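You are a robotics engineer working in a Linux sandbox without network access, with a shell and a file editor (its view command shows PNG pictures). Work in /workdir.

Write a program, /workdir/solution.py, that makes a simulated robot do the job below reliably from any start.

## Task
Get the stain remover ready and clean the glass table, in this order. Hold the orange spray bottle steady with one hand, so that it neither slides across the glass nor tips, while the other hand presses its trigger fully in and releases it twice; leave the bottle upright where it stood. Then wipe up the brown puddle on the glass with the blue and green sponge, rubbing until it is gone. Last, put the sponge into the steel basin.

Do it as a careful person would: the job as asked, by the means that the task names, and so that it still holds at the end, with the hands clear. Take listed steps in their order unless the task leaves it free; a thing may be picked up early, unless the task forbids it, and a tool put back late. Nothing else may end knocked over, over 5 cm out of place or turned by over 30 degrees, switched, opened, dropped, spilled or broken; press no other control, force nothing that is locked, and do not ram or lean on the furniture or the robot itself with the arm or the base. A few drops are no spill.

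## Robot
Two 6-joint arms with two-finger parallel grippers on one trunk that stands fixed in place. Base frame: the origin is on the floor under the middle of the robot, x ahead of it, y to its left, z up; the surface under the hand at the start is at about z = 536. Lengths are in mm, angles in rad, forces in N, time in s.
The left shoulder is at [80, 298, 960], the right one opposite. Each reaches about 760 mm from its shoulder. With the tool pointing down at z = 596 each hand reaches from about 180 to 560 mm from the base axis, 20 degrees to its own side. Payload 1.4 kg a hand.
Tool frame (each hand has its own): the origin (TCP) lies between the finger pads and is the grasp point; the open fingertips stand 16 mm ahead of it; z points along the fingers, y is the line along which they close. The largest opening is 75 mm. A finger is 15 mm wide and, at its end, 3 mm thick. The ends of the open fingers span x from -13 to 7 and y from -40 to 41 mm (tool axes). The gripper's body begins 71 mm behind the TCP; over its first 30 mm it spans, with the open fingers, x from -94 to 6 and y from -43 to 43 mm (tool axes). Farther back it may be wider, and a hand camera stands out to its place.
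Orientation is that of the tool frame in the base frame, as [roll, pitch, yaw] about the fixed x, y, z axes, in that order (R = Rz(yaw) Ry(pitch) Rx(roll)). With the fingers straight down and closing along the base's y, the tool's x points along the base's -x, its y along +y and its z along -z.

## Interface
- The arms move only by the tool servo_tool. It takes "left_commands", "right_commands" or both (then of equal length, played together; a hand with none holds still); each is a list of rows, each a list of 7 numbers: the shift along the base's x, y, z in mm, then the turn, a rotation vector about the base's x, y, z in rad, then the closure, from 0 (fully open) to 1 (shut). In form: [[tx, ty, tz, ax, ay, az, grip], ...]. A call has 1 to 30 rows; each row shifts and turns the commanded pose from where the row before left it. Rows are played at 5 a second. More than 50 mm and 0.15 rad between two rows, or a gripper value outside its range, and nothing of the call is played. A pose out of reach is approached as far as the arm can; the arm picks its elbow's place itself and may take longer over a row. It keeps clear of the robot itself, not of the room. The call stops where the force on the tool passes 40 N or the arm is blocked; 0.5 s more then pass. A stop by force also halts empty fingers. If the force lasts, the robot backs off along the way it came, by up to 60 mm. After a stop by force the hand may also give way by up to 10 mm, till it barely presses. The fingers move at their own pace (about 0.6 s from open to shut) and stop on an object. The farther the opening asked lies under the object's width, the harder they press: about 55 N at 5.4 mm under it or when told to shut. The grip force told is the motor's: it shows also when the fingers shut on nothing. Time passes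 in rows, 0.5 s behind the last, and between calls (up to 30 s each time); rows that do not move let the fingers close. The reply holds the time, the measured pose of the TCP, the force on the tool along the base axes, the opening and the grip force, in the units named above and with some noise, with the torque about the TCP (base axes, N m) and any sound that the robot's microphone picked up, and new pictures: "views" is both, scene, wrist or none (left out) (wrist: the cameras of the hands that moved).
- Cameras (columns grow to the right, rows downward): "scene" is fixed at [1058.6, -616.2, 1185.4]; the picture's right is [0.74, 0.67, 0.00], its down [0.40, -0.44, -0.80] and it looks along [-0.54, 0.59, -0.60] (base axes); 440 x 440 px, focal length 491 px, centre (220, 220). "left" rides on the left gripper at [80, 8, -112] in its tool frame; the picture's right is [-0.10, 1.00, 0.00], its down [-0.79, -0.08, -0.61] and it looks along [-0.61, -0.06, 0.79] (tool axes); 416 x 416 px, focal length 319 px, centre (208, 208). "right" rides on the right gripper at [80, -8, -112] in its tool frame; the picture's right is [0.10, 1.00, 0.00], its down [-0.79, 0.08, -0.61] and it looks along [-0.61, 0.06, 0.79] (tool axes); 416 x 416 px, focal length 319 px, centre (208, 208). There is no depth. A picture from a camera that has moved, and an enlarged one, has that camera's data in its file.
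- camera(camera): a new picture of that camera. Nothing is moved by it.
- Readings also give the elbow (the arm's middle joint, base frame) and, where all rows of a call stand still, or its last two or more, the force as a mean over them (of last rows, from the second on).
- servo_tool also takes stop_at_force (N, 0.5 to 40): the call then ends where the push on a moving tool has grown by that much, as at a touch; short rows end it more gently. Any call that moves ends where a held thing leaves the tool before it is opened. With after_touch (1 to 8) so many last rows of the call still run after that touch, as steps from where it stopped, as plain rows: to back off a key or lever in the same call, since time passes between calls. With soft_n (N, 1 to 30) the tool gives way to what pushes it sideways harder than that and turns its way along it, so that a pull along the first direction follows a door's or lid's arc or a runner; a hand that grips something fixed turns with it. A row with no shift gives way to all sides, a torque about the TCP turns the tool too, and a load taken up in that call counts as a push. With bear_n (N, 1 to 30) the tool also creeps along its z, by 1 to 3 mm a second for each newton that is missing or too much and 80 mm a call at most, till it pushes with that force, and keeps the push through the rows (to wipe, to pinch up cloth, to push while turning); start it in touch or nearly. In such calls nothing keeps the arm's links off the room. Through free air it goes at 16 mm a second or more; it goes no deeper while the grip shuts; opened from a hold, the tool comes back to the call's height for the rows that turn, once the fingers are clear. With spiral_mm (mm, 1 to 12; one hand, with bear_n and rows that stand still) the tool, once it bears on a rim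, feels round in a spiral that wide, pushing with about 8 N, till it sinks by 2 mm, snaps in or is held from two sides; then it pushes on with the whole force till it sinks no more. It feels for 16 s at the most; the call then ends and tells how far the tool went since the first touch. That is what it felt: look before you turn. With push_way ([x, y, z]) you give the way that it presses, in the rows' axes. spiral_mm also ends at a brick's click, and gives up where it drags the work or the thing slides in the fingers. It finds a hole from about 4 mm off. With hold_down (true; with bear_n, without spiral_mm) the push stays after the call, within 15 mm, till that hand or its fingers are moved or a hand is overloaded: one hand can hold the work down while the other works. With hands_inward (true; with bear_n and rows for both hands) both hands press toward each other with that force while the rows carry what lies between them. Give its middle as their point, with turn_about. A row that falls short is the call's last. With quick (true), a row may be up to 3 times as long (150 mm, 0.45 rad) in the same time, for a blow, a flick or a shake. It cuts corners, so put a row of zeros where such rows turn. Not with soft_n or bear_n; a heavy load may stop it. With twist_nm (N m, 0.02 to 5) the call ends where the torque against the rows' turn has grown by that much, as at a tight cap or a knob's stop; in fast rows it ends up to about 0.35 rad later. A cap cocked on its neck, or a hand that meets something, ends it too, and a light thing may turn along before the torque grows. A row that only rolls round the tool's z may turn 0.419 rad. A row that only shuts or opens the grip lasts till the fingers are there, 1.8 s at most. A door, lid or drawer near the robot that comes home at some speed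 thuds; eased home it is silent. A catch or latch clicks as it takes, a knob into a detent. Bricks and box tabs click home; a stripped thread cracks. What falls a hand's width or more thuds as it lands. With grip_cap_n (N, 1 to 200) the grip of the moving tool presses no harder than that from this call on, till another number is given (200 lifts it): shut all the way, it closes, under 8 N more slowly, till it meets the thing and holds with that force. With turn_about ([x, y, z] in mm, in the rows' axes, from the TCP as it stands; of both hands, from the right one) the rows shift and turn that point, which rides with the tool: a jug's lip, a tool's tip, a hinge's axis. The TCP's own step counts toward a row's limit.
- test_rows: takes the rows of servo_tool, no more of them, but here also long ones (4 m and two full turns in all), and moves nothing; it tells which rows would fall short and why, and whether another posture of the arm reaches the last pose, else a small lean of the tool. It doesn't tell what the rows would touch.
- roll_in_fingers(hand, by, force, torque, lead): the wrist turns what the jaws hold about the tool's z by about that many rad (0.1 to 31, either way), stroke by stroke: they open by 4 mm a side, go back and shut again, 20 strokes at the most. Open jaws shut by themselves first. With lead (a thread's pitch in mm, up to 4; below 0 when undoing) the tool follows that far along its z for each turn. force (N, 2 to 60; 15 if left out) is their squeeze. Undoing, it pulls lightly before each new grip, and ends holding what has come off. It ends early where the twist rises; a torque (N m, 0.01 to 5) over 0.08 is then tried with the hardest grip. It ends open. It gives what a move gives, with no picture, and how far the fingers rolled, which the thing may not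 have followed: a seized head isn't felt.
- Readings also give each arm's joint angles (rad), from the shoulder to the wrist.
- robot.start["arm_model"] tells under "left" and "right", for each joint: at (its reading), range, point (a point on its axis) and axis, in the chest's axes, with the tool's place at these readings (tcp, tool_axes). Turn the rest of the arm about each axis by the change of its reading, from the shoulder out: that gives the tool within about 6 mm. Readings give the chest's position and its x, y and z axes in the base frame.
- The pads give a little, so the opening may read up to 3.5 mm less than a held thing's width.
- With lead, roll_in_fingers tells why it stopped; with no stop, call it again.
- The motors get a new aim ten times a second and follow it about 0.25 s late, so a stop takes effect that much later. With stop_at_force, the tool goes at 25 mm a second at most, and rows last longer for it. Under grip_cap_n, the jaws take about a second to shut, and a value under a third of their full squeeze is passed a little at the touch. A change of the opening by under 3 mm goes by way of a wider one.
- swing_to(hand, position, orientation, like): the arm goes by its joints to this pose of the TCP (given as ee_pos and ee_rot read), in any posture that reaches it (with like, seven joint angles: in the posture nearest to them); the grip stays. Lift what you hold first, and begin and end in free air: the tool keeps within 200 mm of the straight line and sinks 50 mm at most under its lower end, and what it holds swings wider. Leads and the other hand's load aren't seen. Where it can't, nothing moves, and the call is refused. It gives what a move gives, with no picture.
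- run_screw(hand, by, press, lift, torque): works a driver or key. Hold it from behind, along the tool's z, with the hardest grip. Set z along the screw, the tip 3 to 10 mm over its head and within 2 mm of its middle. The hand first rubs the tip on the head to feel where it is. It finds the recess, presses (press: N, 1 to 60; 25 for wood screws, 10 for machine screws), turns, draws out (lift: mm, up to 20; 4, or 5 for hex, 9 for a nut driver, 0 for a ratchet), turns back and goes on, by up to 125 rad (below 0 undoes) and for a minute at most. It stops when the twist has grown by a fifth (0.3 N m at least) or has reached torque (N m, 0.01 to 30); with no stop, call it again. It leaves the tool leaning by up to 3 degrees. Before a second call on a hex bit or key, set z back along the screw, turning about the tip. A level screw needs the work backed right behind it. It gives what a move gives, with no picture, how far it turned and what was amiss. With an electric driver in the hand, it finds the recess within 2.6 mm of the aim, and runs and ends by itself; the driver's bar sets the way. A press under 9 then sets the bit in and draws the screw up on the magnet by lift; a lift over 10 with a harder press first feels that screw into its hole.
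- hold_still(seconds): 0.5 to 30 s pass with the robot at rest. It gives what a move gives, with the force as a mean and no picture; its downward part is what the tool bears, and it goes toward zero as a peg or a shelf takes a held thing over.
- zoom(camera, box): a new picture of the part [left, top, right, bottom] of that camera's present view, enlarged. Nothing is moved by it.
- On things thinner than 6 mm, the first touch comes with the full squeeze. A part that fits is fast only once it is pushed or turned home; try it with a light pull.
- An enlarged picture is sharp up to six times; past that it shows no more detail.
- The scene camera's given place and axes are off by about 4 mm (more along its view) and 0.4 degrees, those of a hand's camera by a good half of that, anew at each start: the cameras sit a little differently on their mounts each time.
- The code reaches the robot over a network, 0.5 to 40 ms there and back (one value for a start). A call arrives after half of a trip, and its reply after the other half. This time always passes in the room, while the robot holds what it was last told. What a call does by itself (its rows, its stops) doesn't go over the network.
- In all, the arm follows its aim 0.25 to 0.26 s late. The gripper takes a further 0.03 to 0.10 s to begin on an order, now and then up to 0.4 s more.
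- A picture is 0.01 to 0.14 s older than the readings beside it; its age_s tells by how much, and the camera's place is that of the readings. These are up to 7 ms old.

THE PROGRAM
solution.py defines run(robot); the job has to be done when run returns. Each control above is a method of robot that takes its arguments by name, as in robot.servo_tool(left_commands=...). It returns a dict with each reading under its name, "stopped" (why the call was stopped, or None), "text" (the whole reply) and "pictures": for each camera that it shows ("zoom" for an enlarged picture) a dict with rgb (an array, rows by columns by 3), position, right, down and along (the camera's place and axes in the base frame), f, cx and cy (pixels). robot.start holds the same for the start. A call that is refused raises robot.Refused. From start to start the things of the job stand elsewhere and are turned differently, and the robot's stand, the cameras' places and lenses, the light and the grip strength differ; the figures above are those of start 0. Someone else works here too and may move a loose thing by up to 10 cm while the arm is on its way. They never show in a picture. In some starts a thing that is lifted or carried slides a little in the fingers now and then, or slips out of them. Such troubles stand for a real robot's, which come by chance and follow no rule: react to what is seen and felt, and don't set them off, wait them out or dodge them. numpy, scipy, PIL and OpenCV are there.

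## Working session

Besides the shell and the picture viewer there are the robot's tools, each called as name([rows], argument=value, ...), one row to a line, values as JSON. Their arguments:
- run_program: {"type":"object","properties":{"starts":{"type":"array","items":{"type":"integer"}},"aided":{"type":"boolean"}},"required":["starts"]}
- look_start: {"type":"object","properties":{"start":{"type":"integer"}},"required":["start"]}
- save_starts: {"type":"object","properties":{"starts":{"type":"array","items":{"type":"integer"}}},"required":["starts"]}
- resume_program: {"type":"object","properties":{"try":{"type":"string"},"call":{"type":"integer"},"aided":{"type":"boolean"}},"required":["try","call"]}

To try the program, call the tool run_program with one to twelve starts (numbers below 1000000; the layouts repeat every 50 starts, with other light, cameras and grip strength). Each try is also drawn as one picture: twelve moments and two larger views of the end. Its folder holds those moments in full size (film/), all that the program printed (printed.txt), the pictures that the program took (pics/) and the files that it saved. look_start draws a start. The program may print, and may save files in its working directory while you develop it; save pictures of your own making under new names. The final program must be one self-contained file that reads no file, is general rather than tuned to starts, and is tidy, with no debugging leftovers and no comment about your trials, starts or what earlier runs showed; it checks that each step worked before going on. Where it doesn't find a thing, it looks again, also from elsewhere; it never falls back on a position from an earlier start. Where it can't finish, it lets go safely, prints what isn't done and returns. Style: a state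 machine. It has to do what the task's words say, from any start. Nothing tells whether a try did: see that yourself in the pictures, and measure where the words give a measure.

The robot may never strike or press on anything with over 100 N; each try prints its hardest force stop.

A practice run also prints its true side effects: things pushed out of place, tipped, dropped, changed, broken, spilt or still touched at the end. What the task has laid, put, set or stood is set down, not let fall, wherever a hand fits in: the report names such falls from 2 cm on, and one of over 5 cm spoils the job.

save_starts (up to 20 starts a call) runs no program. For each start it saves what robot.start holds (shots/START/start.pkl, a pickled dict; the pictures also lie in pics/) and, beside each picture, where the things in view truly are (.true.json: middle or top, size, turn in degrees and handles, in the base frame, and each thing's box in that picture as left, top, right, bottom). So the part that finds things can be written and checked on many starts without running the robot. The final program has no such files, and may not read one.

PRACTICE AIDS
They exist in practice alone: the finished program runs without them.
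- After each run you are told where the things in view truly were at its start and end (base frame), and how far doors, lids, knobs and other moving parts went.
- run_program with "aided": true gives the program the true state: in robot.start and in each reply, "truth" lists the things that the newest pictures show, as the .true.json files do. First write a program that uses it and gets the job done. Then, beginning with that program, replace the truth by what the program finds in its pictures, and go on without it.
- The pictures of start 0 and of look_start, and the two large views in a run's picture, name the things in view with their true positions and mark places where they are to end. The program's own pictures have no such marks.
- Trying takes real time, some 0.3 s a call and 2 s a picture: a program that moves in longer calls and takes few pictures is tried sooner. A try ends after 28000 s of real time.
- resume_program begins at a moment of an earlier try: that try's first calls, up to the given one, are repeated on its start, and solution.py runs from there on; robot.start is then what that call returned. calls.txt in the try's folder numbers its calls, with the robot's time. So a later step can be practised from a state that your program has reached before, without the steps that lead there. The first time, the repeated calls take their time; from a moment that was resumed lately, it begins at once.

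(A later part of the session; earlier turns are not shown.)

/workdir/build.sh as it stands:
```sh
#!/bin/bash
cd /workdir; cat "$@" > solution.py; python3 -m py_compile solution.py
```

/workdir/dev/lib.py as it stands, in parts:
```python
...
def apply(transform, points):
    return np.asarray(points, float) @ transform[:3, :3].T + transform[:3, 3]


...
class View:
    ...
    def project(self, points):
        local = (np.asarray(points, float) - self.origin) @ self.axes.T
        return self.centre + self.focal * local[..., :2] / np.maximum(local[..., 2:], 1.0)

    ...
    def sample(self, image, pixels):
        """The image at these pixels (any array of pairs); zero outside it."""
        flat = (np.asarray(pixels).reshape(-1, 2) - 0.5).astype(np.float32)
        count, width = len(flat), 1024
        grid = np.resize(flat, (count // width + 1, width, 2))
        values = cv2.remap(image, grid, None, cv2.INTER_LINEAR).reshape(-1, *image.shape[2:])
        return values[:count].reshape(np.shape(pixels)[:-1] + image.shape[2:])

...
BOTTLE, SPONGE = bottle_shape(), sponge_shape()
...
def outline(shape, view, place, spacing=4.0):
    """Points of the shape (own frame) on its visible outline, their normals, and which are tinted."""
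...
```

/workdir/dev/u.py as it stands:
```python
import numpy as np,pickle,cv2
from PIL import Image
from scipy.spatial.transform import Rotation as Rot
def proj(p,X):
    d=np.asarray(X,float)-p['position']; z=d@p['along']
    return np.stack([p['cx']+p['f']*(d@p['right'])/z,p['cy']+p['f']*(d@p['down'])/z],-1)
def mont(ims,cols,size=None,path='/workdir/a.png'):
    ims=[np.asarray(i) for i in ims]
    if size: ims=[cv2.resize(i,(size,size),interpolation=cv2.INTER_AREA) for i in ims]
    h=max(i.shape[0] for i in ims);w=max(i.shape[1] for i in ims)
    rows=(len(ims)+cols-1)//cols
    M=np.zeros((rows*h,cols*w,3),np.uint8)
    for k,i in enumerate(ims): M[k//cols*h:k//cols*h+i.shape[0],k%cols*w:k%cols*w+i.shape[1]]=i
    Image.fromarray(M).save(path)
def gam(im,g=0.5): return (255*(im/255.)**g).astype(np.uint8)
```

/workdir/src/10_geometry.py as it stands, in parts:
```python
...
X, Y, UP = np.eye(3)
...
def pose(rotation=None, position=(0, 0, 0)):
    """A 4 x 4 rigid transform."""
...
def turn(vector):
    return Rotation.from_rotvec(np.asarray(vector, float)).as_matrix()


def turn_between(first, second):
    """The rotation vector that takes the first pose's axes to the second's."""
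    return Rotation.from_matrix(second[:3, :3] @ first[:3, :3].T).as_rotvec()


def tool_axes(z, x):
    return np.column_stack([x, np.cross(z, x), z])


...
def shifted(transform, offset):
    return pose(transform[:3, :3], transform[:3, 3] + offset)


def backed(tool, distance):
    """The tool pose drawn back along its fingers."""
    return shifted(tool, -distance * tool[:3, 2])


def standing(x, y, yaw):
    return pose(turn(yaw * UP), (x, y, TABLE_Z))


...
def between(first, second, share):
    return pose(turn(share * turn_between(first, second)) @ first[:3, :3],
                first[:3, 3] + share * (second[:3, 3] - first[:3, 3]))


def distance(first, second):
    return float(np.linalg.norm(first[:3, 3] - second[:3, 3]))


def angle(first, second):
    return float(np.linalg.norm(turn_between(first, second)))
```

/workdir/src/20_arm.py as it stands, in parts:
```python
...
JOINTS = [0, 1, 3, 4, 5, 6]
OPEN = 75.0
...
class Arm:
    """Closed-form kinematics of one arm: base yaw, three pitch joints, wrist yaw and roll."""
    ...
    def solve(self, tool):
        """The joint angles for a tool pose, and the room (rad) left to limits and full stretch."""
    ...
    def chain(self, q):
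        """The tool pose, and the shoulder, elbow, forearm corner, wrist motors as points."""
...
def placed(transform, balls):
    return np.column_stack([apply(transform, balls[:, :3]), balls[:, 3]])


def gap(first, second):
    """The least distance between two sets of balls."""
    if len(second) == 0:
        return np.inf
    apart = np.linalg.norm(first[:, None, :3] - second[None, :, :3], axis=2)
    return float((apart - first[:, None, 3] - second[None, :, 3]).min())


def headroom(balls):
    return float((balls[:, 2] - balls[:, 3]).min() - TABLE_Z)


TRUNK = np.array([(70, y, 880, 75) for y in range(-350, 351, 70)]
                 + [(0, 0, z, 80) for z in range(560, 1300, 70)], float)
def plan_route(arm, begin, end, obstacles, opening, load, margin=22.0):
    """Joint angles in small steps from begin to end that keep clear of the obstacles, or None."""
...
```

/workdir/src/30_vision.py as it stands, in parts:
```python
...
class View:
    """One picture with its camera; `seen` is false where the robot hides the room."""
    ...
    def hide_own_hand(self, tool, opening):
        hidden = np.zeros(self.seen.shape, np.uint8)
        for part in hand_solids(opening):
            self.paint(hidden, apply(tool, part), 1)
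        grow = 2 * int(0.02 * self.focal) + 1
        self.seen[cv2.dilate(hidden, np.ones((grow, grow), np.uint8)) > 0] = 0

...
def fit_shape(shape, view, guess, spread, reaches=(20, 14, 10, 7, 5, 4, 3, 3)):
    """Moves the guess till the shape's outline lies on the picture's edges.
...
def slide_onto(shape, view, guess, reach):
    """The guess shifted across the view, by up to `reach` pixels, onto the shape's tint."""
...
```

```bash
cd /workdir; python3 -c "
import pickle,numpy as np
np.set_printoptions(suppress=True,linewidth=200)
L=pickle.load(open('runs/008_start1/out.pkl','rb'))
a=[l for l in L if l[0]=='left'];b=[l for l in L if l[0]=='right']
for k in range(52):
    l=a[k];r=b[k]
    print(k,((l[3]-a[k//26*26][3])*1000).round()[:2],((l[4]-l[3])*1000).round().astype(int),((r[4]-r[3])*1000).round().astype(int),(l[2]-l[1])[:3,3].round(1),l[5])
"
```

```text
0 [0. 0.] [  1 -12   3  11   5   2] [  2 -14   3   9   2   8] [-1.7  0.3  3.4] [-5.3, -0.6, 1.2]
1 [0. 0.] [  1 -12   3  11   5   2] [  1 -14   3   7   2   8] [-1.6  0.6  3.5] [-4.0, -0.6, 0.4]
2 [10. 10.] [ -6 -11  -5   7   6   4] [-4 -8 -8  5  3  7] [2.7 2.9 4.7] [3.5, 0.3, -0.4]
3 [20. 20.] [ -5 -13  -4   3   2   5] [ -4 -11 -10  10   2  10] [3.8 2.  5. ] [0.0, 0.8, 2.0]
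4 [30. 30.] [-5 -9 -6  6  5  3] [ -3 -10  -7   7   2   6] [2.5 2.6 3.5] [-6.3, -0.9, 1.9]
5 [40. 40.] [-4 -6 -9  5  7  2] [ -3 -10  -3   5   1   6] [3.4 2.3 3.3] [-2.0, 0.3, 1.5]
6 [60. 60.] [-2 -7 -6  4  9  7] [ 0 -9 -6  3  7 10] [3.7 2.1 3.3] [0.8, 0.3, 1.9]
7 [55. 55.] [-2 -2 -1 -1  2  0] [ 2 -4 -1 -1  2  3] [1.1 1.2 0.9] [-3.1, -0.8, 1.7]
8 [50. 50.] [ 3  1  4 -4 -1 -3] [ 3  1  4 -4 -3  0] [-1.  -0.9 -1.2] [-1.3, 0.0, -0.2]
9 [45. 45.] [ 3  6  6 -4 -2  0] [ 5  6  6 -2 -4 -5] [-2.4 -1.8 -3.2] [-2.6, -0.4, -0.9]
10 [40. 40.] [ 4  9 -2 -3 -2 -3] [ 6  9  9 -5 -4 -5] [-0.6 -1.9 -3.4] [5.7, 0.3, -2.2]
11 [35. 35.] [ 6 14  3  2 -5 -1] [ 4 14  3  2 -4 -4] [-4.6 -2.8 -5.3] [2.4, 1.2, -3.2]
12 [30. 30.] [ 7 18  5 -1  0  1] [ 4 12  7 -3 -5 -4] [-5.7 -2.5 -6.7] [1.0, -0.3, -2.9]
13 [25. 25.] [ 4 16  6 -1 -5 -2] [ 5 12  6 -3 -5 -4] [-5.6 -1.9 -6.4] [-0.3, -0.5, -3.0]
14 [20. 20.] [ 5 15 10 -6  1  1] [ 5 17  3  4 -5 -4] [-5.5 -2.4 -6.9] [-0.2, -0.2, -2.0]
15 [10. 10.] [ 3 13 11 -7 -6 -2] [  1  15  11  -4 -11 -10] [-5.1 -2.5 -6.8] [-1.2, -1.0, -1.4]
16 [-0.  0.] [ 4 18  3 -3 -5 -3] [  2  11  14  -7  -7 -10] [-4.2 -2.4 -6.8] [-1.3, -0.9, -1.5]
17 [-50. -50.] [ 7 19  6 -6  0  0] [ 2 17  3 -1 -7 -6] [-3.3 -3.2 -7.8] [-0.7, 0.0, -3.2]
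18 [-40. -40.] [ 1  9 -5  6  5  8] [-3  7 -7  2  0  1] [-1.   0.1 -2.4] [1.0, 0.4, 0.0]
19 [-30. -30.] [-4  1 -8  2  6  4] [-2 -3 -5  2  6  6] [2.1 2.7 1.3] [1.1, 0.7, 1.1]
20 [-20. -20.] [-4 -9  4 -1  2  5] [ -4 -11  -4   1   2   2] [0.4 1.9 2.2] [-6.6, 0.5, 1.5]
21 [-10. -10.] [ -3 -10  -4   6   4   6] [ -5 -10  -4   2   4   3] [2.2 1.6 4.2] [3.7, -0.3, 0.5]
22 [-0.  0.] [ -3 -10  -4   2  10   8] [ -5 -12  -7   7   3   6] [2.8 2.7 4.3] [-0.5, 0.1, 1.8]
23 [50. 50.] [ -6  -6 -13  12   6   5] [ -6 -11  -8   3   4   2] [4.  2.8 4.1] [2.7, -0.4, -0.1]
24 [-0.  0.] [ 2 23 -4  2 -2 -6] [ 6 20  0  4 -2 -8] [-3.9 -1.5 -7.5] [-0.1, -0.1, -1.6]
25 [-0.  0.] [ 2 20 -4  2 -2 -6] [  4  20  -2   4  -2 -10] [-2.7 -1.2 -6.1] [1.6, -1.3, -1.5]
26 [0. 0.] [  1 -11   8   5  -1   3] [ -5 -16   8  16 -10  -2] [-1.3 -0.3  1.5] [-2.3, 1.0, 0.2]
27 [0. 0.] [ 1 -9  8  5 -1  3] [ -5 -14   4  16  -8  -2] [-1.2 -0.3  1.4] [-1.7, 0.8, 2.6]
28 [-10. -10.] [ 7 -1  5  2  1  2] [ 0 -6  4  6 -8  0] [-1.7 -3.2 -1.3] [-2.4, 0.6, -0.9]
29 [-20. -20.] [ 7  9  5 -8  0 -5] [ 5  4  8 -4 -4 -3] [-3.  -3.5 -4.7] [-3.2, -1.0, 1.7]
30 [-30. -30.] [ 4 16  8 -7 -3 -5] [ 3 12 11 -9 -7 -6] [-5.2 -2.7 -9.1] [0.1, -0.5, -2.5]
31 [-40. -40.] [ 4 15  6 -3 -6 -1] [ 4 13  9 -5 -3 -2] [-4.7 -2.8 -9. ] [-0.3, -0.4, -4.6]
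32 [-60. -60.] [ 5 16  1 -2 -6 -5] [ 5 13 12 -9 -7 -7] [-3.2 -2.9 -9. ] [-1.2, 1.0, -4.4]
33 [-55. -55.] [ 1 13 -4  3  3  0] [ 1  8  7 -4 -2 -2] [-1.8 -0.2 -6.3] [-0.1, -0.5, -1.4]
34 [-50. -50.] [-2  8 -9  6  3  0] [-2  3  2  2  1  3] [-0.1  1.5 -3.3] [-0.7, 0.9, -0.9]
35 [-45. -45.] [ -3   3 -12  11   3   5] [-2 -2 -3  7  1  1] [ 1.2  2.5 -1. ] [2.7, 0.1, -1.3]
36 [-40. -40.] [ -5   0 -12  14   2   5] [-3 -7 -5  7  2  1] [2.4 2.6 0.9] [1.9, 0.6, 0.5]
37 [-35. -35.] [ -3  -5 -12  12   4   4] [ -3 -12  -5   9   2   6] [3.2 2.1 3.6] [0.9, 0.2, 1.7]
38 [-30. -30.] [-4 -9 -8  7  4  4] [ -1 -14  -8  12   7   6] [3.2 2.3 5. ] [-0.6, 0.7, -1.1]
39 [-25. -25.] [ -4 -12 -11  12   5   7] [  1 -10  -8  12   9   6] [4.6 2.8 6.8] [3.2, 0.4, -1.3]
40 [-20. -20.] [ -4 -12  -9  15   5  11] [ -2 -14  -9  13   5   2] [3.7 2.1 5.5] [0.9, 1.1, 2.5]
41 [-10. -10.] [ -3 -13  -9  14   8   7] [ -5 -17  -3  14   4   5] [4.  2.2 5.9] [0.7, -0.9, 2.4]
42 [-0.  0.] [ -5 -14 -10  16   2   5] [ -6 -11  -8  11  -1   1] [4.3 2.1 6. ] [0.9, 1.1, 2.0]
43 [50. 50.] [ -8 -15  -9  17   2   9] [ -6 -15  -1  12   2   7] [4.8 3.  5.7] [1.0, 0.4, 2.0]
44 [40. 40.] [ 1 -7  1  9 -7 -1] [ 1 -5  8  3 -5 -3] [ 0.3 -1.   0.7] [-0.3, -0.2, 0.2]
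45 [30. 30.] [ 4  3  2  2 -3  1] [ 4  3  7  2 -3 -2] [-1.8 -1.8 -2.6] [-2.3, -0.3, -1.4]
46 [20. 20.] [ 2 13  5 -4 -4 -5] [ 3 13  8 -8 -4 -5] [-4.5 -1.1 -6.9] [-2.5, -0.2, -1.2]
47 [10. 10.] [ 1 11  8 -4 -7 -5] [ 5 14 10 -9 -4 -6] [-5.1 -1.  -6.8] [0.6, -0.3, -4.6]
48 [-0.  0.] [ 2 10  8 -3 -8 -2] [ 4 14  6 -9 -5 -8] [-4.8 -1.8 -6.9] [-3.3, 1.3, 1.0]
49 [-50. -50.] [ 3 18  3 -8 -4 -5] [ 3 16  2 -8 -2 -7] [-4.2 -2.1 -9.3] [-0.8, -0.4, -3.0]
50 [-0.  0.] [ -3  -7 -12   5   6   3] [ 1 -9 -6  7  9 12] [5.  1.7 5.6] [-1.4, 0.1, 4.3]
51 [-0.  0.] [ -3  -7 -12   5   6   5] [ 2 -9 -6  7  7 12] [4.9 1.6 5.5] [0.3, 0.4, 2.1]
```

```bash
cd /workdir/src; cat > 50_motion.py <<'E'
# --------------------------------------------------------------------------- moving

class Setback(Exception):
    """A step did not work out; it may be tried again."""


class Hand:
    """Drives one arm. Its joints stick, so each is aimed past its goal by its slack."""

    SLACK = np.array([4.5, 13.5, 7.0, 6.0, 5.0, 5.0]) / 1000

    def __init__(self, rig, name):
        self.rig, self.name = rig, name
        self.arm = Arm(rig.robot.start, name)
        self.command = self.tool
        self.closure = 0.0
        self.bias = np.zeros(6)
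        self.load = None

    @property
    def tool(self):
        reading = self.rig.reading
        return pose(Rotation.from_euler("xyz", reading[self.name + "_ee_rot"]).as_matrix(),
                    reading[self.name + "_ee_pos"])

    @property
    def q(self):
        return np.array(self.rig.reading[self.name + "_joint angles"])[JOINTS]

    @property
    def opening(self):
        return self.rig.reading[self.name + "_opening"]

    @property
    def squeeze(self):
        return self.rig.reading[self.name + "_grip_force"]

    def balls(self):
        return self.arm.balls(self.q, self.opening, self.load)

    def play(self, aims, closures=None, **options):
        """Commands these tool poses, one a row. Gives the reason if the robot stopped short."""
        rows = []
        for aim, closure in zip(aims, [self.closure] * len(aims) if closures is None else closures):
            shift, rotation = aim[:3, 3] - self.command[:3, 3], turn_between(self.command, aim)
            count = int(max(np.linalg.norm(shift) / 48, np.linalg.norm(rotation) / 0.145)) + 1
            rows += [[*map(float, shift / count), *map(float, rotation / count), float(closure)]] * count
            self.command, self.closure = aim, closure
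        for first in range(0, len(rows), 30):
            reply = self.rig.call("servo_tool", **{self.name + "_commands": rows[first:first + 30]}, **options)
            if reply["stopped"]:
                self.resync()
                return reply["stopped"]
        return None

    def resync(self):
        self.command, self.bias = self.tool, np.zeros(6)

    def follow(self, path, closures=None, **options):
        """Takes the arm through these joint angles, one set a row."""
        aim, last, way = self.arm.solve(self.command)[0], self.q, np.zeros(6)
        aims = []
        for q in path:
            moves = np.abs(q - last) > 0.0012
            way = np.where(moves, np.sign(q - last), way)
            last = np.where(moves, q, last)
            aim = np.clip(np.where(moves, q + self.bias + way * self.SLACK, aim), self.arm.low, self.arm.high)
            aims.append(self.arm.tool(aim))
        stopped = self.play(aims, closures, **options)
        if stopped:
            raise Setback(f"the {self.name} arm was stopped: {stopped}")
        lag = aim - self.q - way * self.SLACK
        self.bias = np.clip(np.where(way != 0, 0.3 * self.bias + 0.7 * lag, self.bias), -0.03, 0.03)

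    def joints_for(self, tool):
        q, room = self.arm.solve(tool)
        if room < 0:
            raise Setback(f"out of the {self.name} arm's reach")
        return q

    def line(self, goal, step):
        begin = self.tool
        count = int(max(distance(begin, goal) / step, angle(begin, goal) / 0.1)) + 1
        return [self.joints_for(between(begin, goal, k / count)) for k in range(1, count + 1)]

    def glide(self, goal, step=12.0, tolerance=None):
        """Moves in a straight line and, with a tolerance (mm), corrects till it is there."""
        self.follow(self.line(goal, step))
        for _ in range(4 if tolerance else 0):
            if distance(self.tool, goal) < tolerance and angle(self.tool, goal) < 0.015 * tolerance:
                break
            self.follow([self.joints_for(goal)])

    def travel(self, goal, obstacles):
        """Moves to the goal on a route that keeps clear of the obstacles and the other arm."""
        obstacles = np.vstack([obstacles, TRUNK, self.rig.other(self).balls()])
        path = plan_route(self.arm, self.q, self.joints_for(goal), obstacles, self.opening, self.load)
        if path is None:
            raise Setback(f"no free route for the {self.name} arm")
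        self.follow(path[1:-3:2] + path[-3:])

    def rest(self):
        """Aims each joint where it is, so that its friction holds it either way."""
        self.play([self.arm.tool(self.q + self.bias)])

    def set_jaws(self, opening, force=None):
        options = {} if force is None else {"grip_cap_n": force}
        rows = 2 if force is None else 7
        stopped = self.play([self.command] * rows, [closure_for(opening)] * rows, **options)
        if stopped:
            raise Setback(f"the {self.name} hand was stopped: {stopped}")

    def look(self):
        view = View(self.rig.picture("camera", camera=self.name))
        view.hide_own_hand(self.tool, self.opening)
        return view


def closure_for(opening):
    return float(np.clip(1 - opening / OPEN, 0, 1))


class Rig:
    """The robot with its newest readings."""

    def __init__(self, robot):
        self.robot = robot
        self.reading = dict(robot.start)
        self.left, self.right = Hand(self, "left"), Hand(self, "right")
        self.hands = (self.left, self.right)

    def other(self, hand):
        return self.right if hand is self.left else self.left

    def call(self, control, **arguments):
        reply = getattr(self.robot, control)(**arguments)
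        self.reading.update(reply)
        return reply

    def picture(self, control, **arguments):
        return next(iter(self.call(control, **arguments)["pictures"].values()))


E
cat > 60_grasps.py <<'E'
# --------------------------------------------------------------------------- grasps on the bottle

HEAD_WIDTH, TRIGGER_TRAVEL = 24.0, 14.0
HOLD_STANDOFF, PINCH_STANDOFF = 50.0, 45.0


@dataclass
class Grasp:
    """A tool pose in a thing's own frame, and how good it is (higher is better)."""

    tool: np.ndarray
    merit: float
    across: np.ndarray = None


def head_holds():
    """Holds across the spray head, from above, from behind or from the front."""
    for degrees, flip in itertools.product(range(-80, 81, 10), (1, -1)):
        if flip * degrees <= 30:
            pitch = np.radians(degrees)
            z = np.sin(pitch) * X - np.cos(pitch) * UP
            x = flip * (np.cos(pitch) * X + np.sin(pitch) * UP)
            yield Grasp(pose(tool_axes(z, x), np.array([5 - degrees / 8, 0, 210]) - 5 * z), -abs(degrees) / 60)


def trigger_pinches():
    """Pinches from the side with one finger before the trigger and one behind the neck.

    The merit is the room (mm) between the fingers' slanted edges and the head or shoulder.
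    """
    for camera_up, side, slope, swing in itertools.product((True, False), (1, -1), range(0, 41, 5), range(-10, 31, 5)):
        if camera_up:
            height, depth, merit = 163 - slope / 8, 3.0, 8 - 0.04 * slope - 0.15 * max(0, 10 - swing)
        else:
            height, depth, merit = 152 - slope / 5, 8 + slope / 6, 7 - 0.16 * slope - 0.011 * (swing - 12) ** 2
        if merit > 0.5:
            down, round_ = np.radians([slope, swing])
            inward = -side * np.cos(round_) * Y - np.sin(round_) * X
            across = np.cos(round_) * X - side * np.sin(round_) * Y
            z = np.cos(down) * inward - np.sin(down) * UP
            x = (1 if camera_up else -1) * (np.sin(down) * inward + np.cos(down) * UP)
            middle = (46.0 * np.cos(round_) + 6 * abs(np.sin(round_)) - 16.4) / 2
            yield Grasp(pose(tool_axes(z, x), height * UP - depth * z + middle * across), merit, across)


def reachable(hand, grasps, place, standoff, opening, obstacles):
    """The grasps that this hand can approach and take, best first, each with its score and balls."""
    result = []
    for grasp in grasps:
        tool = place @ grasp.tool
        q, room = hand.arm.solve(tool)
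        room = min(room, hand.arm.solve(backed(tool, standoff))[1] + 0.02)
        if room > 0.04:
            balls = hand.arm.balls(q, opening)
            if min(gap(balls, obstacles), headroom(balls)) > 15:
                result.append((grasp.merit + 15 * min(room, 0.2), grasp, balls))
    return sorted(result, key=lambda option: -option[0])


def plan_pumping(rig, bottle, obstacles):
    """Ways to share the work, best first: (holding hand, hold, pressing hand, pinch)."""
    plans = []
    holds, pinches = list(head_holds()), list(trigger_pinches())
    for holder in rig.hands:
        presser = rig.other(holder)
        hold_options = reachable(holder, holds, bottle, HOLD_STANDOFF, HEAD_WIDTH, obstacles)
        pinch_options = reachable(presser, pinches, bottle, PINCH_STANDOFF, OPEN, obstacles)
        for (a, hold, first), (b, pinch, second) in itertools.product(hold_options, pinch_options):
            room = gap(first, second)
            if room > 4:
                plans.append((a + b + 0.2 * min(room, 20), holder, hold, presser, pinch))
    return [plan[1:] for plan in sorted(plans, key=lambda plan: -plan[0])]


E
cd ..; cat > dev/exp_pump.py <<'E'
import pickle
np.set_printoptions(suppress=True,precision=1,linewidth=200)
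def true_bottle(r):
    T=r.get('truth') or []
    b=[t for t in T if t['name']=='small spray bottle']
    if not b: return None
    b=b[0];B=standing(*b['centre'][:2],np.radians(b['yaw']+180));return shifted(B,-8.3*B[:3,0])
def tr(r):
    return [(t['centre'],t.get('yaw'),t.get('tilt'),t.get('now')) for t in r.get('truth',[]) if 'bottle' in t['name']]
def run(robot):
    rig=Rig(robot);B=true_bottle(robot.start);log=[]
    ba=[t for t in robot.start['truth'] if t['name']=='steel basin'][0]['centre']
    obs=np.array([(ba[0]+90*np.cos(a),ba[1]+90*np.sin(a),578,42) for a in np.linspace(0,6.28,16)])
    holder,hold,presser,pinch=plan_pumping(rig,B,obs)[0]
    print(holder.name,hold.tool[:3,2].round(2).tolist(),hold.tool[:3,0].round(2).tolist(),'pinch',pinch.merit,pinch.tool[:3,2].round(2).tolist(),pinch.tool[:3,0].round(2).tolist())
    allobs=np.vstack([obs,placed(B,BOTTLE.balls)])
    D=np.diag([-1.,1,-1])
    def see(h,G,first=False):
        v=h.look()
        if first: G=slide_onto(BOTTLE,v,G,70)
        P,f=fit_shape(BOTTLE,v,G,np.array([15,15,15,.07,.07,.07]))
        Bt=true_bottle(rig.reading)
        if Bt is None: Bt=B
        Tt=Bt@np.linalg.inv(P)@h.tool
        print(' see',h.name,round(f,2),'true-read pos',(Tt-h.tool)[:3,3],'rot',np.degrees(turn_between(h.tool,Tt)),tr(rig.reading))
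        log.append((h.name,rig.reading['pictures'][h.name],h.tool,h.opening,P,h.q,Tt))
        return P
    def approach(h,g,steps):
        P=see(h,B,True)
        for d in steps:
            goal=backed(P@g.tool,d);h.glide(goal,8,1.0);e=(h.tool-goal)[:3,3]
            P=see(h,P)
            print('  at',d,'miss',e,'rel',(np.linalg.inv(P)@h.tool-backed(g.tool,d))[:3,3],np.degrees(turn_between(backed(g.tool,d),np.linalg.inv(P)@h.tool)))
        return P
    try:
        presser.travel(pose(D,(330,330*presser.arm.side,900)),allobs)
        holder.travel(backed(B@hold.tool,HOLD_STANDOFF+10),allobs)
        P=approach(holder,hold,(40,0,0))
        holder.rest();holder.set_jaws(0,25);print('held',holder.opening,holder.squeeze);see(holder,P)
        presser.travel(backed(B@pinch.tool,PINCH_STANDOFF+10),allobs)
        P=approach(presser,pinch,(40,22,0,0))
        T0=P@pinch.tool;c=P[:3,:3]@pinch.across
        for o in(66,62,58,54,50,46,42,36,66):
            presser.follow([presser.joints_for(shifted(T0,-c*np.clip(62-o,0,14)/2))]*2,[closure_for(o)]*2,grip_cap_n=45)
            rig.call('camera',camera='scene');print(o,presser.opening,presser.squeeze,tr(rig.reading))
            if o==42: see(presser,P)
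        presser.set_jaws(75);presser.glide(backed(T0,50))
        holder.set_jaws(75);holder.glide(backed(holder.tool,50))
    finally:
        pickle.dump(log,open('out.pkl','wb'))
E
./build.sh src/[1-6]* dev/exp_pump.py
```

```text
(no output)
```

run_program(starts=[1], aided=true)

```text
start 1: the program crashed; ended at 44 s after 28 calls; force stops 0; side effects: spray is still touched; sponge was laid on the spill, not wiped over it; picture: runs/009_start1/film.png
truly, at the start (base frame, mm): small spray bottle middle [434.0, -18.0, 648.0], turned 135.0 degrees; small spray bottle trigger middle [456.0, -40.0, 716.0], turned to -0.0 degrees (shut 0.0, open 20.0); sponge middle [524.0, 149.0, 552.0]; steel basin middle [487.0, -317.0, 575.0], turned -162.0 degrees
truly, at the end (base frame, mm): small spray bottle middle [452.0, -47.0, 651.0], turned 136.0 degrees; small spray bottle trigger middle [482.0, -80.0, 710.0], turned to -0.0 degrees (shut 0.0, open 20.0); sponge middle [524.0, 149.0, 552.0]; steel basin middle [487.0, -317.0, 575.0], turned -162.0 degrees
truly, parts that move: small spray bottle trigger turns from 0 (shut) to 20 (open) degrees: -0 at the start, -0 to -0 on the way, -0 at the end
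right [-0.34, -0.0, -0.94] [-0.94, -0.0, 0.34] pinch 3.8 [0.15, 0.85, -0.5] [0.09, 0.49, 0.87]
 see right 0.76 true-read pos [ 4.3 -2.4  3.2] rot [-0.6  0.7 -2.9] [([434.0, -18.0, 648.0], 135.0, 0, None), ([456.0, -40.0, 716.0], None, None, -0.0)]
 see right 0.75 true-read pos [ 5.8 -5.   3.2] rot [-0.7  0.9 -3.4] [([434.0, -18.0, 648.0], 135.0, 0, None), ([456.0, -40.0, 716.0], None, None, -0.0)]
  at 40 miss [-1.1  1.1  0.5] rel [ 1.5 -1.1  0.4] [-0.3  0.3 -0.6]
 see right 0.8 true-read pos [10.3 -7.6 -4.4] rot [ 0.1  2.5 -3.4] [([434.0, -18.0, 648.0], 135.0, 0, None), ([456.0, -40.0, 716.0], None, None, -0.0)]
  at 0 miss [-0.3  1.   1.4] rel [ 4.2  1.7 -6.2] [-0.6  1.6 -0.2]
 see right 0.94 true-read pos [12.  -8.6 -6.3] rot [ 0.3  3.4 -3.3] [([434.0, -18.0, 648.0], 135.0, 0, None), ([456.0, -40.0, 716.0], None, None, -0.0)]
  at 0 miss [-4.1 -1.6 -1.1] rel [-0.  -4.  -3.2] [-1.4  1.   0.3]
held 23.9 20.3
 see right 0.87 true-read pos [11.1 -6.3 -3.7] rot [-0.6  3.1 -3.1] [([433.0, -20.0, 649.0], 135.0, 1, None), ([454.0, -42.0, 716.0], None, None, -0.0)]
 see left 0.47 true-read pos [10.   2.5 -2.3] rot [-0.6 -0.4  0.9] [([452.0, -47.0, 651.0], 136.0, 13, None), ([482.0, -80.0, 710.0], None, None, -0.0)]
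Traceback (most recent call last):
  File "solution.py", line 706, in run
    P=approach(presser,pinch,(40,22,0,0))
  File "solution.py", line 696, in approach
    goal=backed(P@g.tool,d);h.glide(goal,8,1.0);e=(h.tool-goal)[:3,3]
                            ~~~~~~~^^^^^^^^^^^^
  File "solution.py", line 536, in glide
    self.follow(self.line(goal, step))
                ~~~~~~~~~^^^^^^^^^^^^
  File "solution.py", line 532, in line
    return [self.joints_for(between(begin, goal, k / count)) for k in range(1, count + 1)]
            ~~~~~~~~~~~~~~~^^^^^^^^^^^^^^^^^^^^^^^^^^^^^^^^^
  File "solution.py", line 526, in joints_for
    raise Setback(f"out of the {self.name} arm's reach")
<run_path>.Setback: out of the left arm's reach
```

View /workdir/runs/009_start1/film.png

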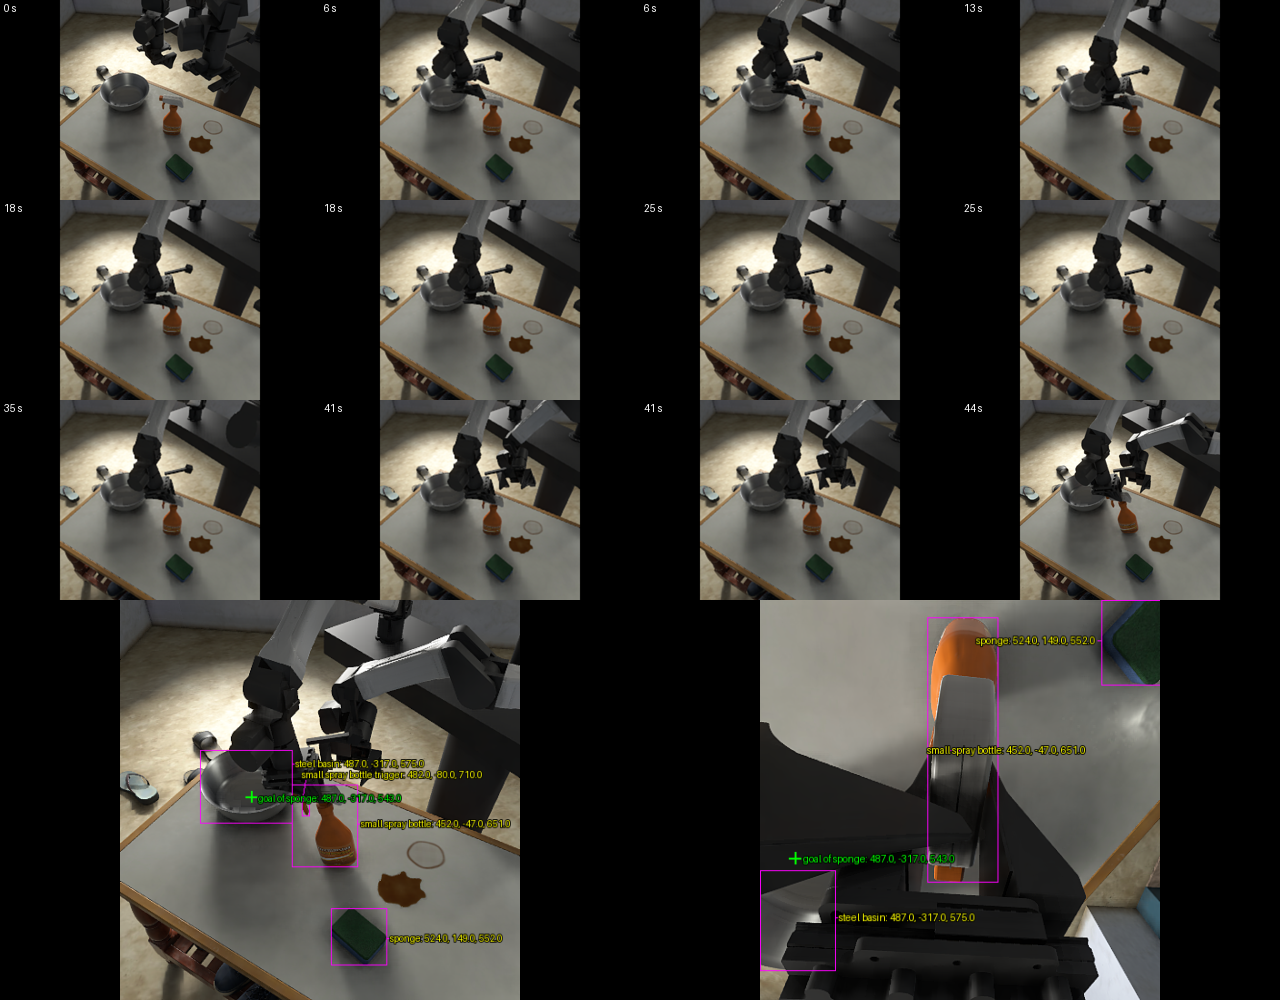

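```bash
cd /workdir; cat src/[1-6]* > dev/lib.py; cat > dev/showfit.py <<'E'
import sys;sys.path.insert(0,'/workdir/dev')
from lib import *
from u import mont,gam
import pickle
L=pickle.load(open(sys.argv[1]+'/out.pkl','rb'));ims=[]
for name,pic,tool,op,P,q,Tt in L:
    v=View(pic);v.hide_own_hand(tool,op);im=gam(pic['rgb'],.7).copy()
    c,_=cv2.findContours((v.seen<.5).astype(np.uint8),cv2.RETR_LIST,cv2.CHAIN_APPROX_NONE);cv2.drawContours(im,c,-1,(255,255,0),1)
    p,n,t=outline(BOTTLE,v,P)
    for u in v.project(apply(P,p)): cv2.circle(im,(int(u[0]),int(u[1])),1,(0,255,0),-1)
    ims.append(im)
if len(sys.argv)>2: ims=[ims[int(k)] for k in sys.argv[2:]]
mont(ims,4)
E
python3 dev/showfit.py runs/009_start1 0 2 4 5; tail -8 runs/009_start1/calls.txt
```

```text
21 19.7 s camera
22 20.6 s servo_tool
23 25.2 s servo_tool
24 25.2 s camera
25 34.8 s servo_tool
26 41.4 s servo_tool
27 44.3 s servo_tool
28 44.3 s camera
```

View /workdir/a.png

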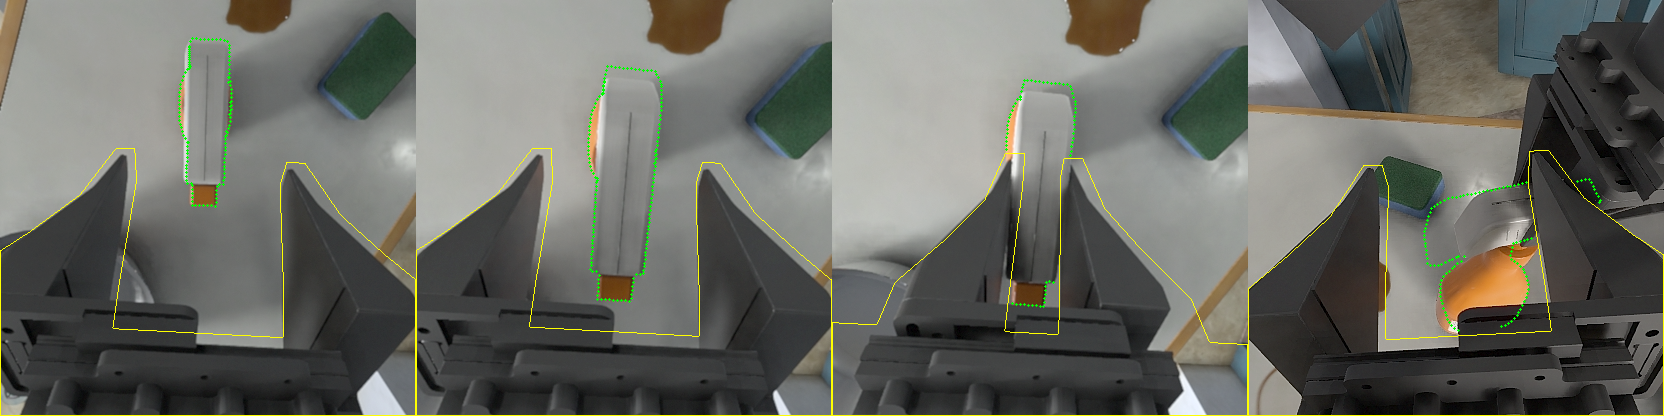

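```bash
cd /workdir/dev; cat > t.py <<'E'
from lib import *
import pickle
np.set_printoptions(suppress=True,precision=2,linewidth=200)
L=pickle.load(open('../runs/009_start1/out.pkl','rb'));s=pickle.load(open('../shots/1/start.pkl','rb'))
AL,AR=Arm(s,'left'),Arm(s,'right')
B=standing(434,-18,np.radians(315));B=shifted(B,-8.3*B[:3,0])
print(L[4][2],L[4][5]);print(L[5][2],L[5][5])
print(np.linalg.inv(B)@L[5][2])
for g in trigger_pinches():
    T=B@g.tool
    if abs(g.merit-3.8)<1e-6 and T[1,2]<0: print(backed(T,55),AL.solve(backed(T,55)),gap(AL.balls(AL.solve(T)[0]),AR.balls(L[4][5],24)))
print(gap(AL.balls(L[5][5]),AR.balls(L[4][5],24)))
E
python3 t.py
```

```text
[[ -0.72   0.66  -0.22 422.3 ]
 [  0.62   0.75   0.23 -11.4 ]
 [  0.31   0.03  -0.95 753.3 ]
 [  0.     0.     0.     1.  ]] [0.48 1.14 1.07 1.02 1.26 1.19]
[[  0.28   0.61   0.74 415.9 ]
 [  0.24  -0.79   0.56 -37.4 ]
 [  0.93   0.03  -0.37 790.4 ]
 [  0.     0.     0.     1.  ]] [ 1.11  1.57  0.57  1.42  2.73 -1.09]
[[  0.02   0.99   0.13   9.22]
 [  0.37  -0.13   0.92 -26.52]
 [  0.93   0.03  -0.37 254.4 ]
 [  0.     0.     0.     1.  ]]
[[ -0.29  -0.82  -0.5  469.21]
 [ -0.41   0.57  -0.71  20.43]
 [  0.87   0.    -0.5  724.25]
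 [  0.     0.     0.     1.  ]] (array([0.28, 1.8 , 0.24, 1.62, 0.61, 0.96]), np.float64(-0.3925056810523108)) 30.866426312271457
-16.950295449905138
```

```bash
cd /workdir; cat > dev/exp_self.py <<'E'
import pickle
np.set_printoptions(suppress=True,precision=1,linewidth=200)
def run(robot):
    rig=Rig(robot);D=np.diag([-1.,1,-1]);none=np.zeros((0,4))
    L,R=rig.left,rig.right
    L.travel(pose(D,(330,330,900)),none)
    B=pose(turn(UP*np.radians(30)),(380,100,620))
    hold=[g for g in head_holds() if abs(g.tool[2,2]+np.cos(np.radians(20)))<1e-6 and g.tool[0,2]>0 and g.tool[0,0]<0][0]
    R.travel(B@hold.tool,none);R.set_jaws(24)
    a=np.radians(10);z=-np.cos(a)*Y-np.sin(a)*UP;x=-(-np.sin(a)*Y+np.cos(a)*UP)
    for cam in(-1,):
        T=B@pose(tool_axes(z,x*cam),(15,8,150))
        print(L.arm.solve(T))
        L.travel(backed(T,90),none)
        for dz in(0,30,60):
            G=shifted(backed(T,-30),UP*dz);d=(G[:3,3]-L.command[:3,3])/30
            r=robot.test_rows(left_commands=[[*map(float,d),0,0,0,0]]*30)
            print({k:v for k,v in r.items() if k!='text'} if dz==0 else '');print(r['text'])
            print([round(gap(L.arm.balls(L.arm.solve(shifted(L.command,d*k))[0]),R.balls())) for k in range(1,31)])
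        for k in range(12):
            G=shifted(backed(T,80-10*k),UP*3*k);r0=R.tool
            try: L.glide(G)
            except Setback as e: print(e);break
            print(k,(L.tool-G)[:3,3],(R.tool-r0)[:3,3],round(gap(L.balls(),R.balls())),rig.reading['left_contact_force'],[l for l in rig.reading['text'].split('\n') if not l.startswith(('left_','right_','chest','time','left joints'))])
E
./build.sh src/[1-6]* dev/exp_self.py
```

```text
(no output)
```

run_program(starts=[14], aided=true)

```text
start 14: the program crashed; ended at 6 s after 3 calls; force stops 0; side effects: sponge was laid on the spill, not wiped over it; picture: runs/010_start14/film.png
truly, at the start (base frame, mm): small spray bottle middle [626.0, -24.0, 648.0], turned -75.0 degrees; small spray bottle trigger middle [618.0, 5.0, 716.0], turned to -0.0 degrees (shut 0.0, open 20.0); sponge middle [619.0, 267.0, 552.0]; steel basin middle [535.0, -338.0, 575.0], turned 114.0 degrees
truly, at the end (base frame, mm): small spray bottle middle [626.0, -24.0, 648.0], turned -75.0 degrees; small spray bottle trigger middle [618.0, 5.0, 716.0], turned to -0.0 degrees (shut 0.0, open 20.0); sponge middle [619.0, 267.0, 552.0]; steel basin middle [535.0, -338.0, 575.0], turned 114.0 degrees
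truly, parts that move: small spray bottle trigger turns from 0 (shut) to 20 (open) degrees: -0 at the start, -0 to -0 on the way, -0 at the end
(array([ 0.2,  1.4,  2.4, -2. ,  0.7,  2.9]), np.float64(-0.8687001416597759))
Traceback (most recent call last):
  File "solution.py", line 679, in run
    L.travel(backed(T,90),none)
    ~~~~~~~~^^^^^^^^^^^^^^^^^^^
  File "solution.py", line 545, in travel
    path = plan_route(self.arm, self.q, self.joints_for(goal), obstacles, self.opening, self.load)
                                        ~~~~~~~~~~~~~~~^^^^^^
  File "solution.py", line 526, in joints_for
    raise Setback(f"out of the {self.name} arm's reach")
<run_path>.Setback: out of the left arm's reach
```

```bash
cd /workdir; cat > dev/exp_self.py <<'E'
import pickle
np.set_printoptions(suppress=True,precision=1,linewidth=200)
def run(robot):
    rig=Rig(robot);D=np.diag([-1.,1,-1])
    B0=standing(626,-24,np.radians(105));none=placed(B0,BOTTLE.balls)
    B=pose(turn(UP*np.radians(50)),(480,100,600))
    R,hold,L,pinch=[p for p in plan_pumping(rig,B,none) if p[0] is rig.right and p[3].tool[2,0]<0][0]
    print(hold,pinch)
    L.travel(pose(D,(330,330,900)),none)
    R.travel(B@hold.tool,none);R.set_jaws(24)
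    T=B@pinch.tool
    L.travel(backed(T,60),none)
    for dz in(0,30,60):
        G=shifted(backed(T,-30),UP*dz);d=(G[:3,3]-L.command[:3,3])/30
        r=robot.test_rows(left_commands=[[*map(float,d),0,0,0,0]]*30)
        print({k:v for k,v in r.items() if k!='text'} if dz==0 else '');print(r['text'])
        print([round(gap(L.arm.balls(L.arm.solve(shifted(L.command,d*k))[0]),R.balls())) for k in range(1,31)])
    for k in range(14):
        G=shifted(backed(T,max(50-10*k,-10)),UP*5*max(0,k-6));r0=R.tool
        try: L.glide(G)
        except Setback as e: print(e);break
        print(k,(L.tool-G)[:3,3],(R.tool-r0)[:3,3],round(gap(L.balls(),R.balls())),rig.reading['left_contact_force'],[l for l in rig.reading['text'].split('\n') if not l.startswith(('left_','right_','chest','time','left joints'))])
E
./build.sh src/[1-6]* dev/exp_self.py
```

```text
(no output)
```

run_program(starts=[14], aided=true)

```text
start 14: the program ran to its end; ended at 27 s after 22 calls; force stops 0; side effects: sponge was laid on the spill, not wiped over it; picture: runs/011_start14/film.png
truly, at the start (base frame, mm): small spray bottle middle [626.0, -24.0, 648.0], turned -75.0 degrees; small spray bottle trigger middle [618.0, 5.0, 716.0], turned to -0.0 degrees (shut 0.0, open 20.0); sponge middle [619.0, 267.0, 552.0]; steel basin middle [535.0, -338.0, 575.0], turned 114.0 degrees
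truly, at the end (base frame, mm): small spray bottle middle [626.0, -24.0, 648.0], turned -75.0 degrees; small spray bottle trigger middle [618.0, 5.0, 716.0], turned to -0.0 degrees (shut 0.0, open 20.0); sponge middle [619.0, 267.0, 552.0]; steel basin middle [535.0, -338.0, 575.0], turned 114.0 degrees
truly, parts that move: small spray bottle trigger turns from 0 (shut) to 20 (open) degrees: -0 at the start, -0 to -0 on the way, -0 at the end
Grasp(tool=array([[ -0.5,  -0. ,   0.9,  -6.8],
       [ -0. ,   1. ,   0. ,   0. ],
       [ -0.9,   0. ,  -0.5, 212.5],
       [  0. ,   0. ,   0. ,   1. ]]), merit=-1.0, across=None) Grasp(tool=array([[  0.1,   0.9,  -0.3,  16.8],
       [  0.2,  -0.3,  -0.9,   4. ],
       [ -1. ,   0. ,  -0.2, 151.7],
       [  0. ,   0. ,   0. ,   1. ]]), merit=4.696000000000001, across=array([ 0.9, -0.3,  0. ]))
{'stopped': None, 'every row is in reach': '', 'truth': [{'name': 'small spray bottle', 'centre': [626.0, -24.0, 648.0], 'size': [99.0, 52.0, 225.0], 'yaw': -75.0, 'tilt': 0, 'foot_top_z': [536.0, 761.0]}, {'name': 'small spray bottle trigger', 'centre': [618.0, 5.0, 716.0], 'handles': [[616.0, 12.0, 711.0]], 'moves': 'turns', 'axis': [-0.97, -0.25, 0.0], 'pivot': [619.0, 1.0, 739.0], 'now': -0.0, 'shut_open': [0.0, 20.0]}, {'name': 'sponge', 'centre': [619.0, 267.0, 552.0], 'corners': [[661.0, 302.0, 539.0], [572.0, 292.0, 539.0], [578.0, 233.0, 539.0], [667.0, 242.0, 565.0]], 'top_z': 568.0}, {'name': 'steel basin', 'centre': [535.0, -338.0, 575.0], 'size': [248.0, 242.0, 78.0], 'yaw': 114.0, 'tilt': 0, 'foot_top_z': [536.0, 614.0]}], 'pictures': {}}
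every row is in reach
[57, 55, 53, 52, 50, 48, 46, 44, 42, 40, 37, 35, 33, 31, 29, 27, 25, 24, 22, 19, 17, 14, 11, 8, 6, 3, 0, -3, -6, -9]

every row is in reach
[57, 54, 52, 49, 47, 44, 42, 39, 37, 35, 32, 29, 26, 24, 21, 18, 15, 13, 10, 8, 5, 3, 1, -1, -3, -5, -7, -10, -13, -15]

every row is in reach
[56, 53, 50, 47, 44, 41, 37, 34, 32, 29, 26, 23, 20, 18, 15, 12, 10, 7, 5, 1, -2, -5, -8, -11, -14, -16, -17, -16, -14, -16]
0 [ 1.4 -0.5  1.6] [ 0.  -0.1  0. ] 45 [-0.9, 1.2, 1.0] []
1 [-1.8 -0.2 -1.5] [-0.1  0.  -0.1] 44 [0.5, 0.0, -1.8] []
2 [ 1.9 -0.2  2.8] [-0.1  0.1 -0.1] 34 [-0.3, 0.9, 3.6] []
3 [-1.6 -0.2 -0.8] [ 0.1 -0.1  0. ] 30 [-4.1, 1.3, 6.1] []
4 [-0.6 -1.  -0.7] [-0.1  0.  -0.1] 22 [-2.4, 1.8, 4.4] []
5 [ 0.8  0.  -0.5] [0. 0. 0.] 17 [-2.5, 1.0, 3.9] []
6 [-0.6 -0.4  0.5] [ 0.   0.  -0.1] 10 [1.1, 1.7, -1.4] []
7 [-2.8 -0.1 -1.2] [-0.3 -0.1  0.1] 9 [0.9, 0.7, -5.7] []
8 [-0.1  1.9 -1.1] [-0.1  0.   0. ] 7 [1.7, -0.7, -3.0] []
9 [-0.2 -1.1  0.4] [0.1 0.1 0. ] 2 [1.7, 1.2, -4.6] []
10 [-2.   1.3 -2.5] [0.1 0.1 0.3] 2 [0.9, -0.6, -4.5] []
11 [-2.5  2.3 -5.5] [0.6 0.7 0.7] 2 [0.3, -1.0, -6.3] []
12 [-4.5 -0.1 -7.3] [1.8 0.4 1.9] 3 [1.7, 0.2, -7.1] []
13 [-4.5  0.6 -6.6] [2.6 0.4 2.3] 3 [1.9, 0.4, -6.8] []
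```

```bash
cd /workdir/dev; cat >> t.py <<'E'
print('--')
for g in trigger_pinches():
    T=B@g.tool
    if np.abs(g.tool[:3,2]-[0.15,0.85,-0.5]).max()<0.01 and g.tool[2,0]>0:
        q,r=AL.solve(backed(T,55));print(backed(T,55)[:3,3],q,r,gap(AL.balls(q),TRUNK),gap(AL.balls(q),AR.balls(L[4][5],24)),AL.chain(q)[1])
from u import *
ims=[]
for i in(13,17,23,21):
    s=pickle.load(open(f'../shots/{i}/start.pkl','rb'));p=s['pictures']['scene'];im=gam(p['rgb']).copy()
    c=np.array(list(itertools.product((-120,130),(-380,380),(850,900))),float);u=proj(p,c).astype(int)
    for a in range(8):
        for b in range(a):
            if (c[a]!=c[b]).sum()==1: cv2.line(im,tuple(u[a]),tuple(u[b]),(255,255,0),1)
    ims.append(im)
mont(ims,4)
E
python3 t.py | sed -n '/--/,$p'
```

```text
--
[395.57 -53.21 724.25] [ 1.15  1.64  0.59  1.23  2.59 -1.2 ] 0.0765138463999159 -32.76605762950365 24.100567112329855 (array([ 68.23, 281.73, 960.1 ]), array([175.26,  41.12, 941.4 ]), array([204.61, -24.86, 961.52]), array([ 269.03, -169.68,  839.55]), array([ 275.01, -183.13,  756.72]))
```

View /workdir/a.png

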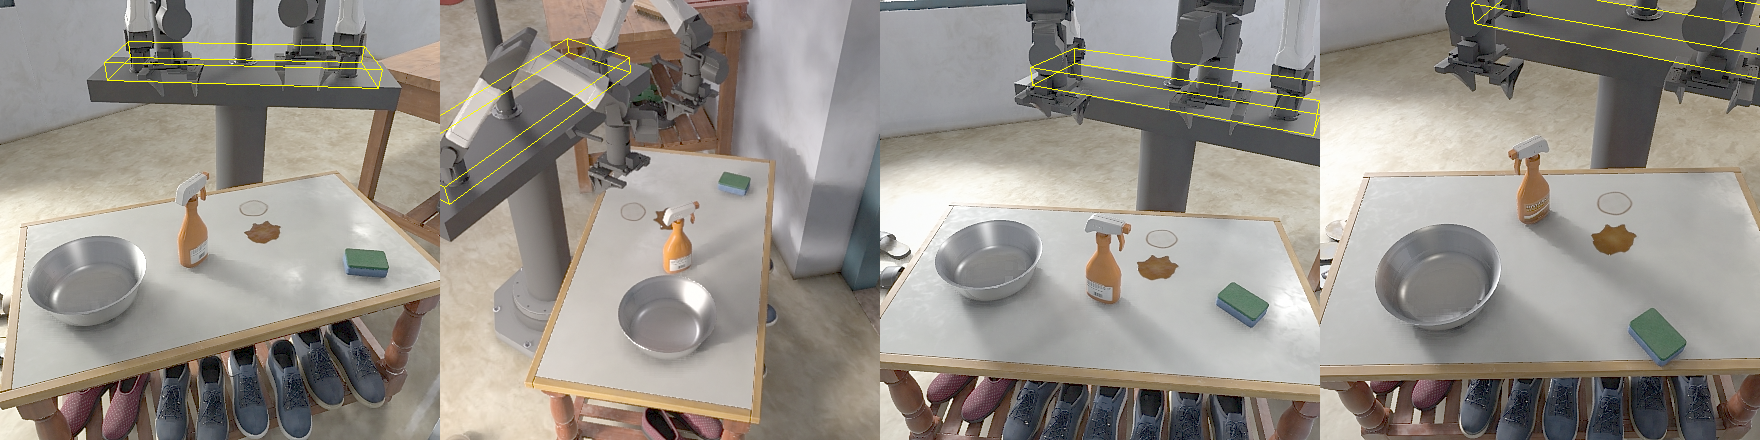

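```bash
cd /workdir/dev; cat > t.py <<'E'
from lib import *
from u import mont
import pickle,json
np.set_printoptions(suppress=True,precision=1,linewidth=200)
s=pickle.load(open('../shots/13/start.pkl','rb'));v=View(s['pictures']['scene'])
for px in([[88,79],[398,86]],[[90,100],[398,108]]):
    print(least_squares(lambda a:(v.project([[a[0],-a[1],a[2]],[a[0],a[1],a[2]]])-px).ravel(),[150,400,850]).x)
ims=[]
for i in range(0,30,2):
    s=pickle.load(open(f'../shots/{i}/start.pkl','rb'));v=View(s['pictures']['scene'])
    gy,gx=np.meshgrid(np.arange(650,-550,-3.5),np.arange(900,100,-3.5));P=np.stack([gx,gy,0*gx+536],-1)
    im=v.sample(np.asarray(s['pictures']['scene']['rgb']),v.project(P)).copy()
    for x in range(200,900,100):
        for y in range(-500,600,100): im[int((900-x)/3.5),int((650-y)/3.5)]=(255,0,0) if y==0 or x==400 else (0,0,255)
    ims.append(im)
mont(ims,5)
E
python3 t.py
```

```text
[178.1 416.7 870.2]
[ 71.6 466.4 771.8]
```

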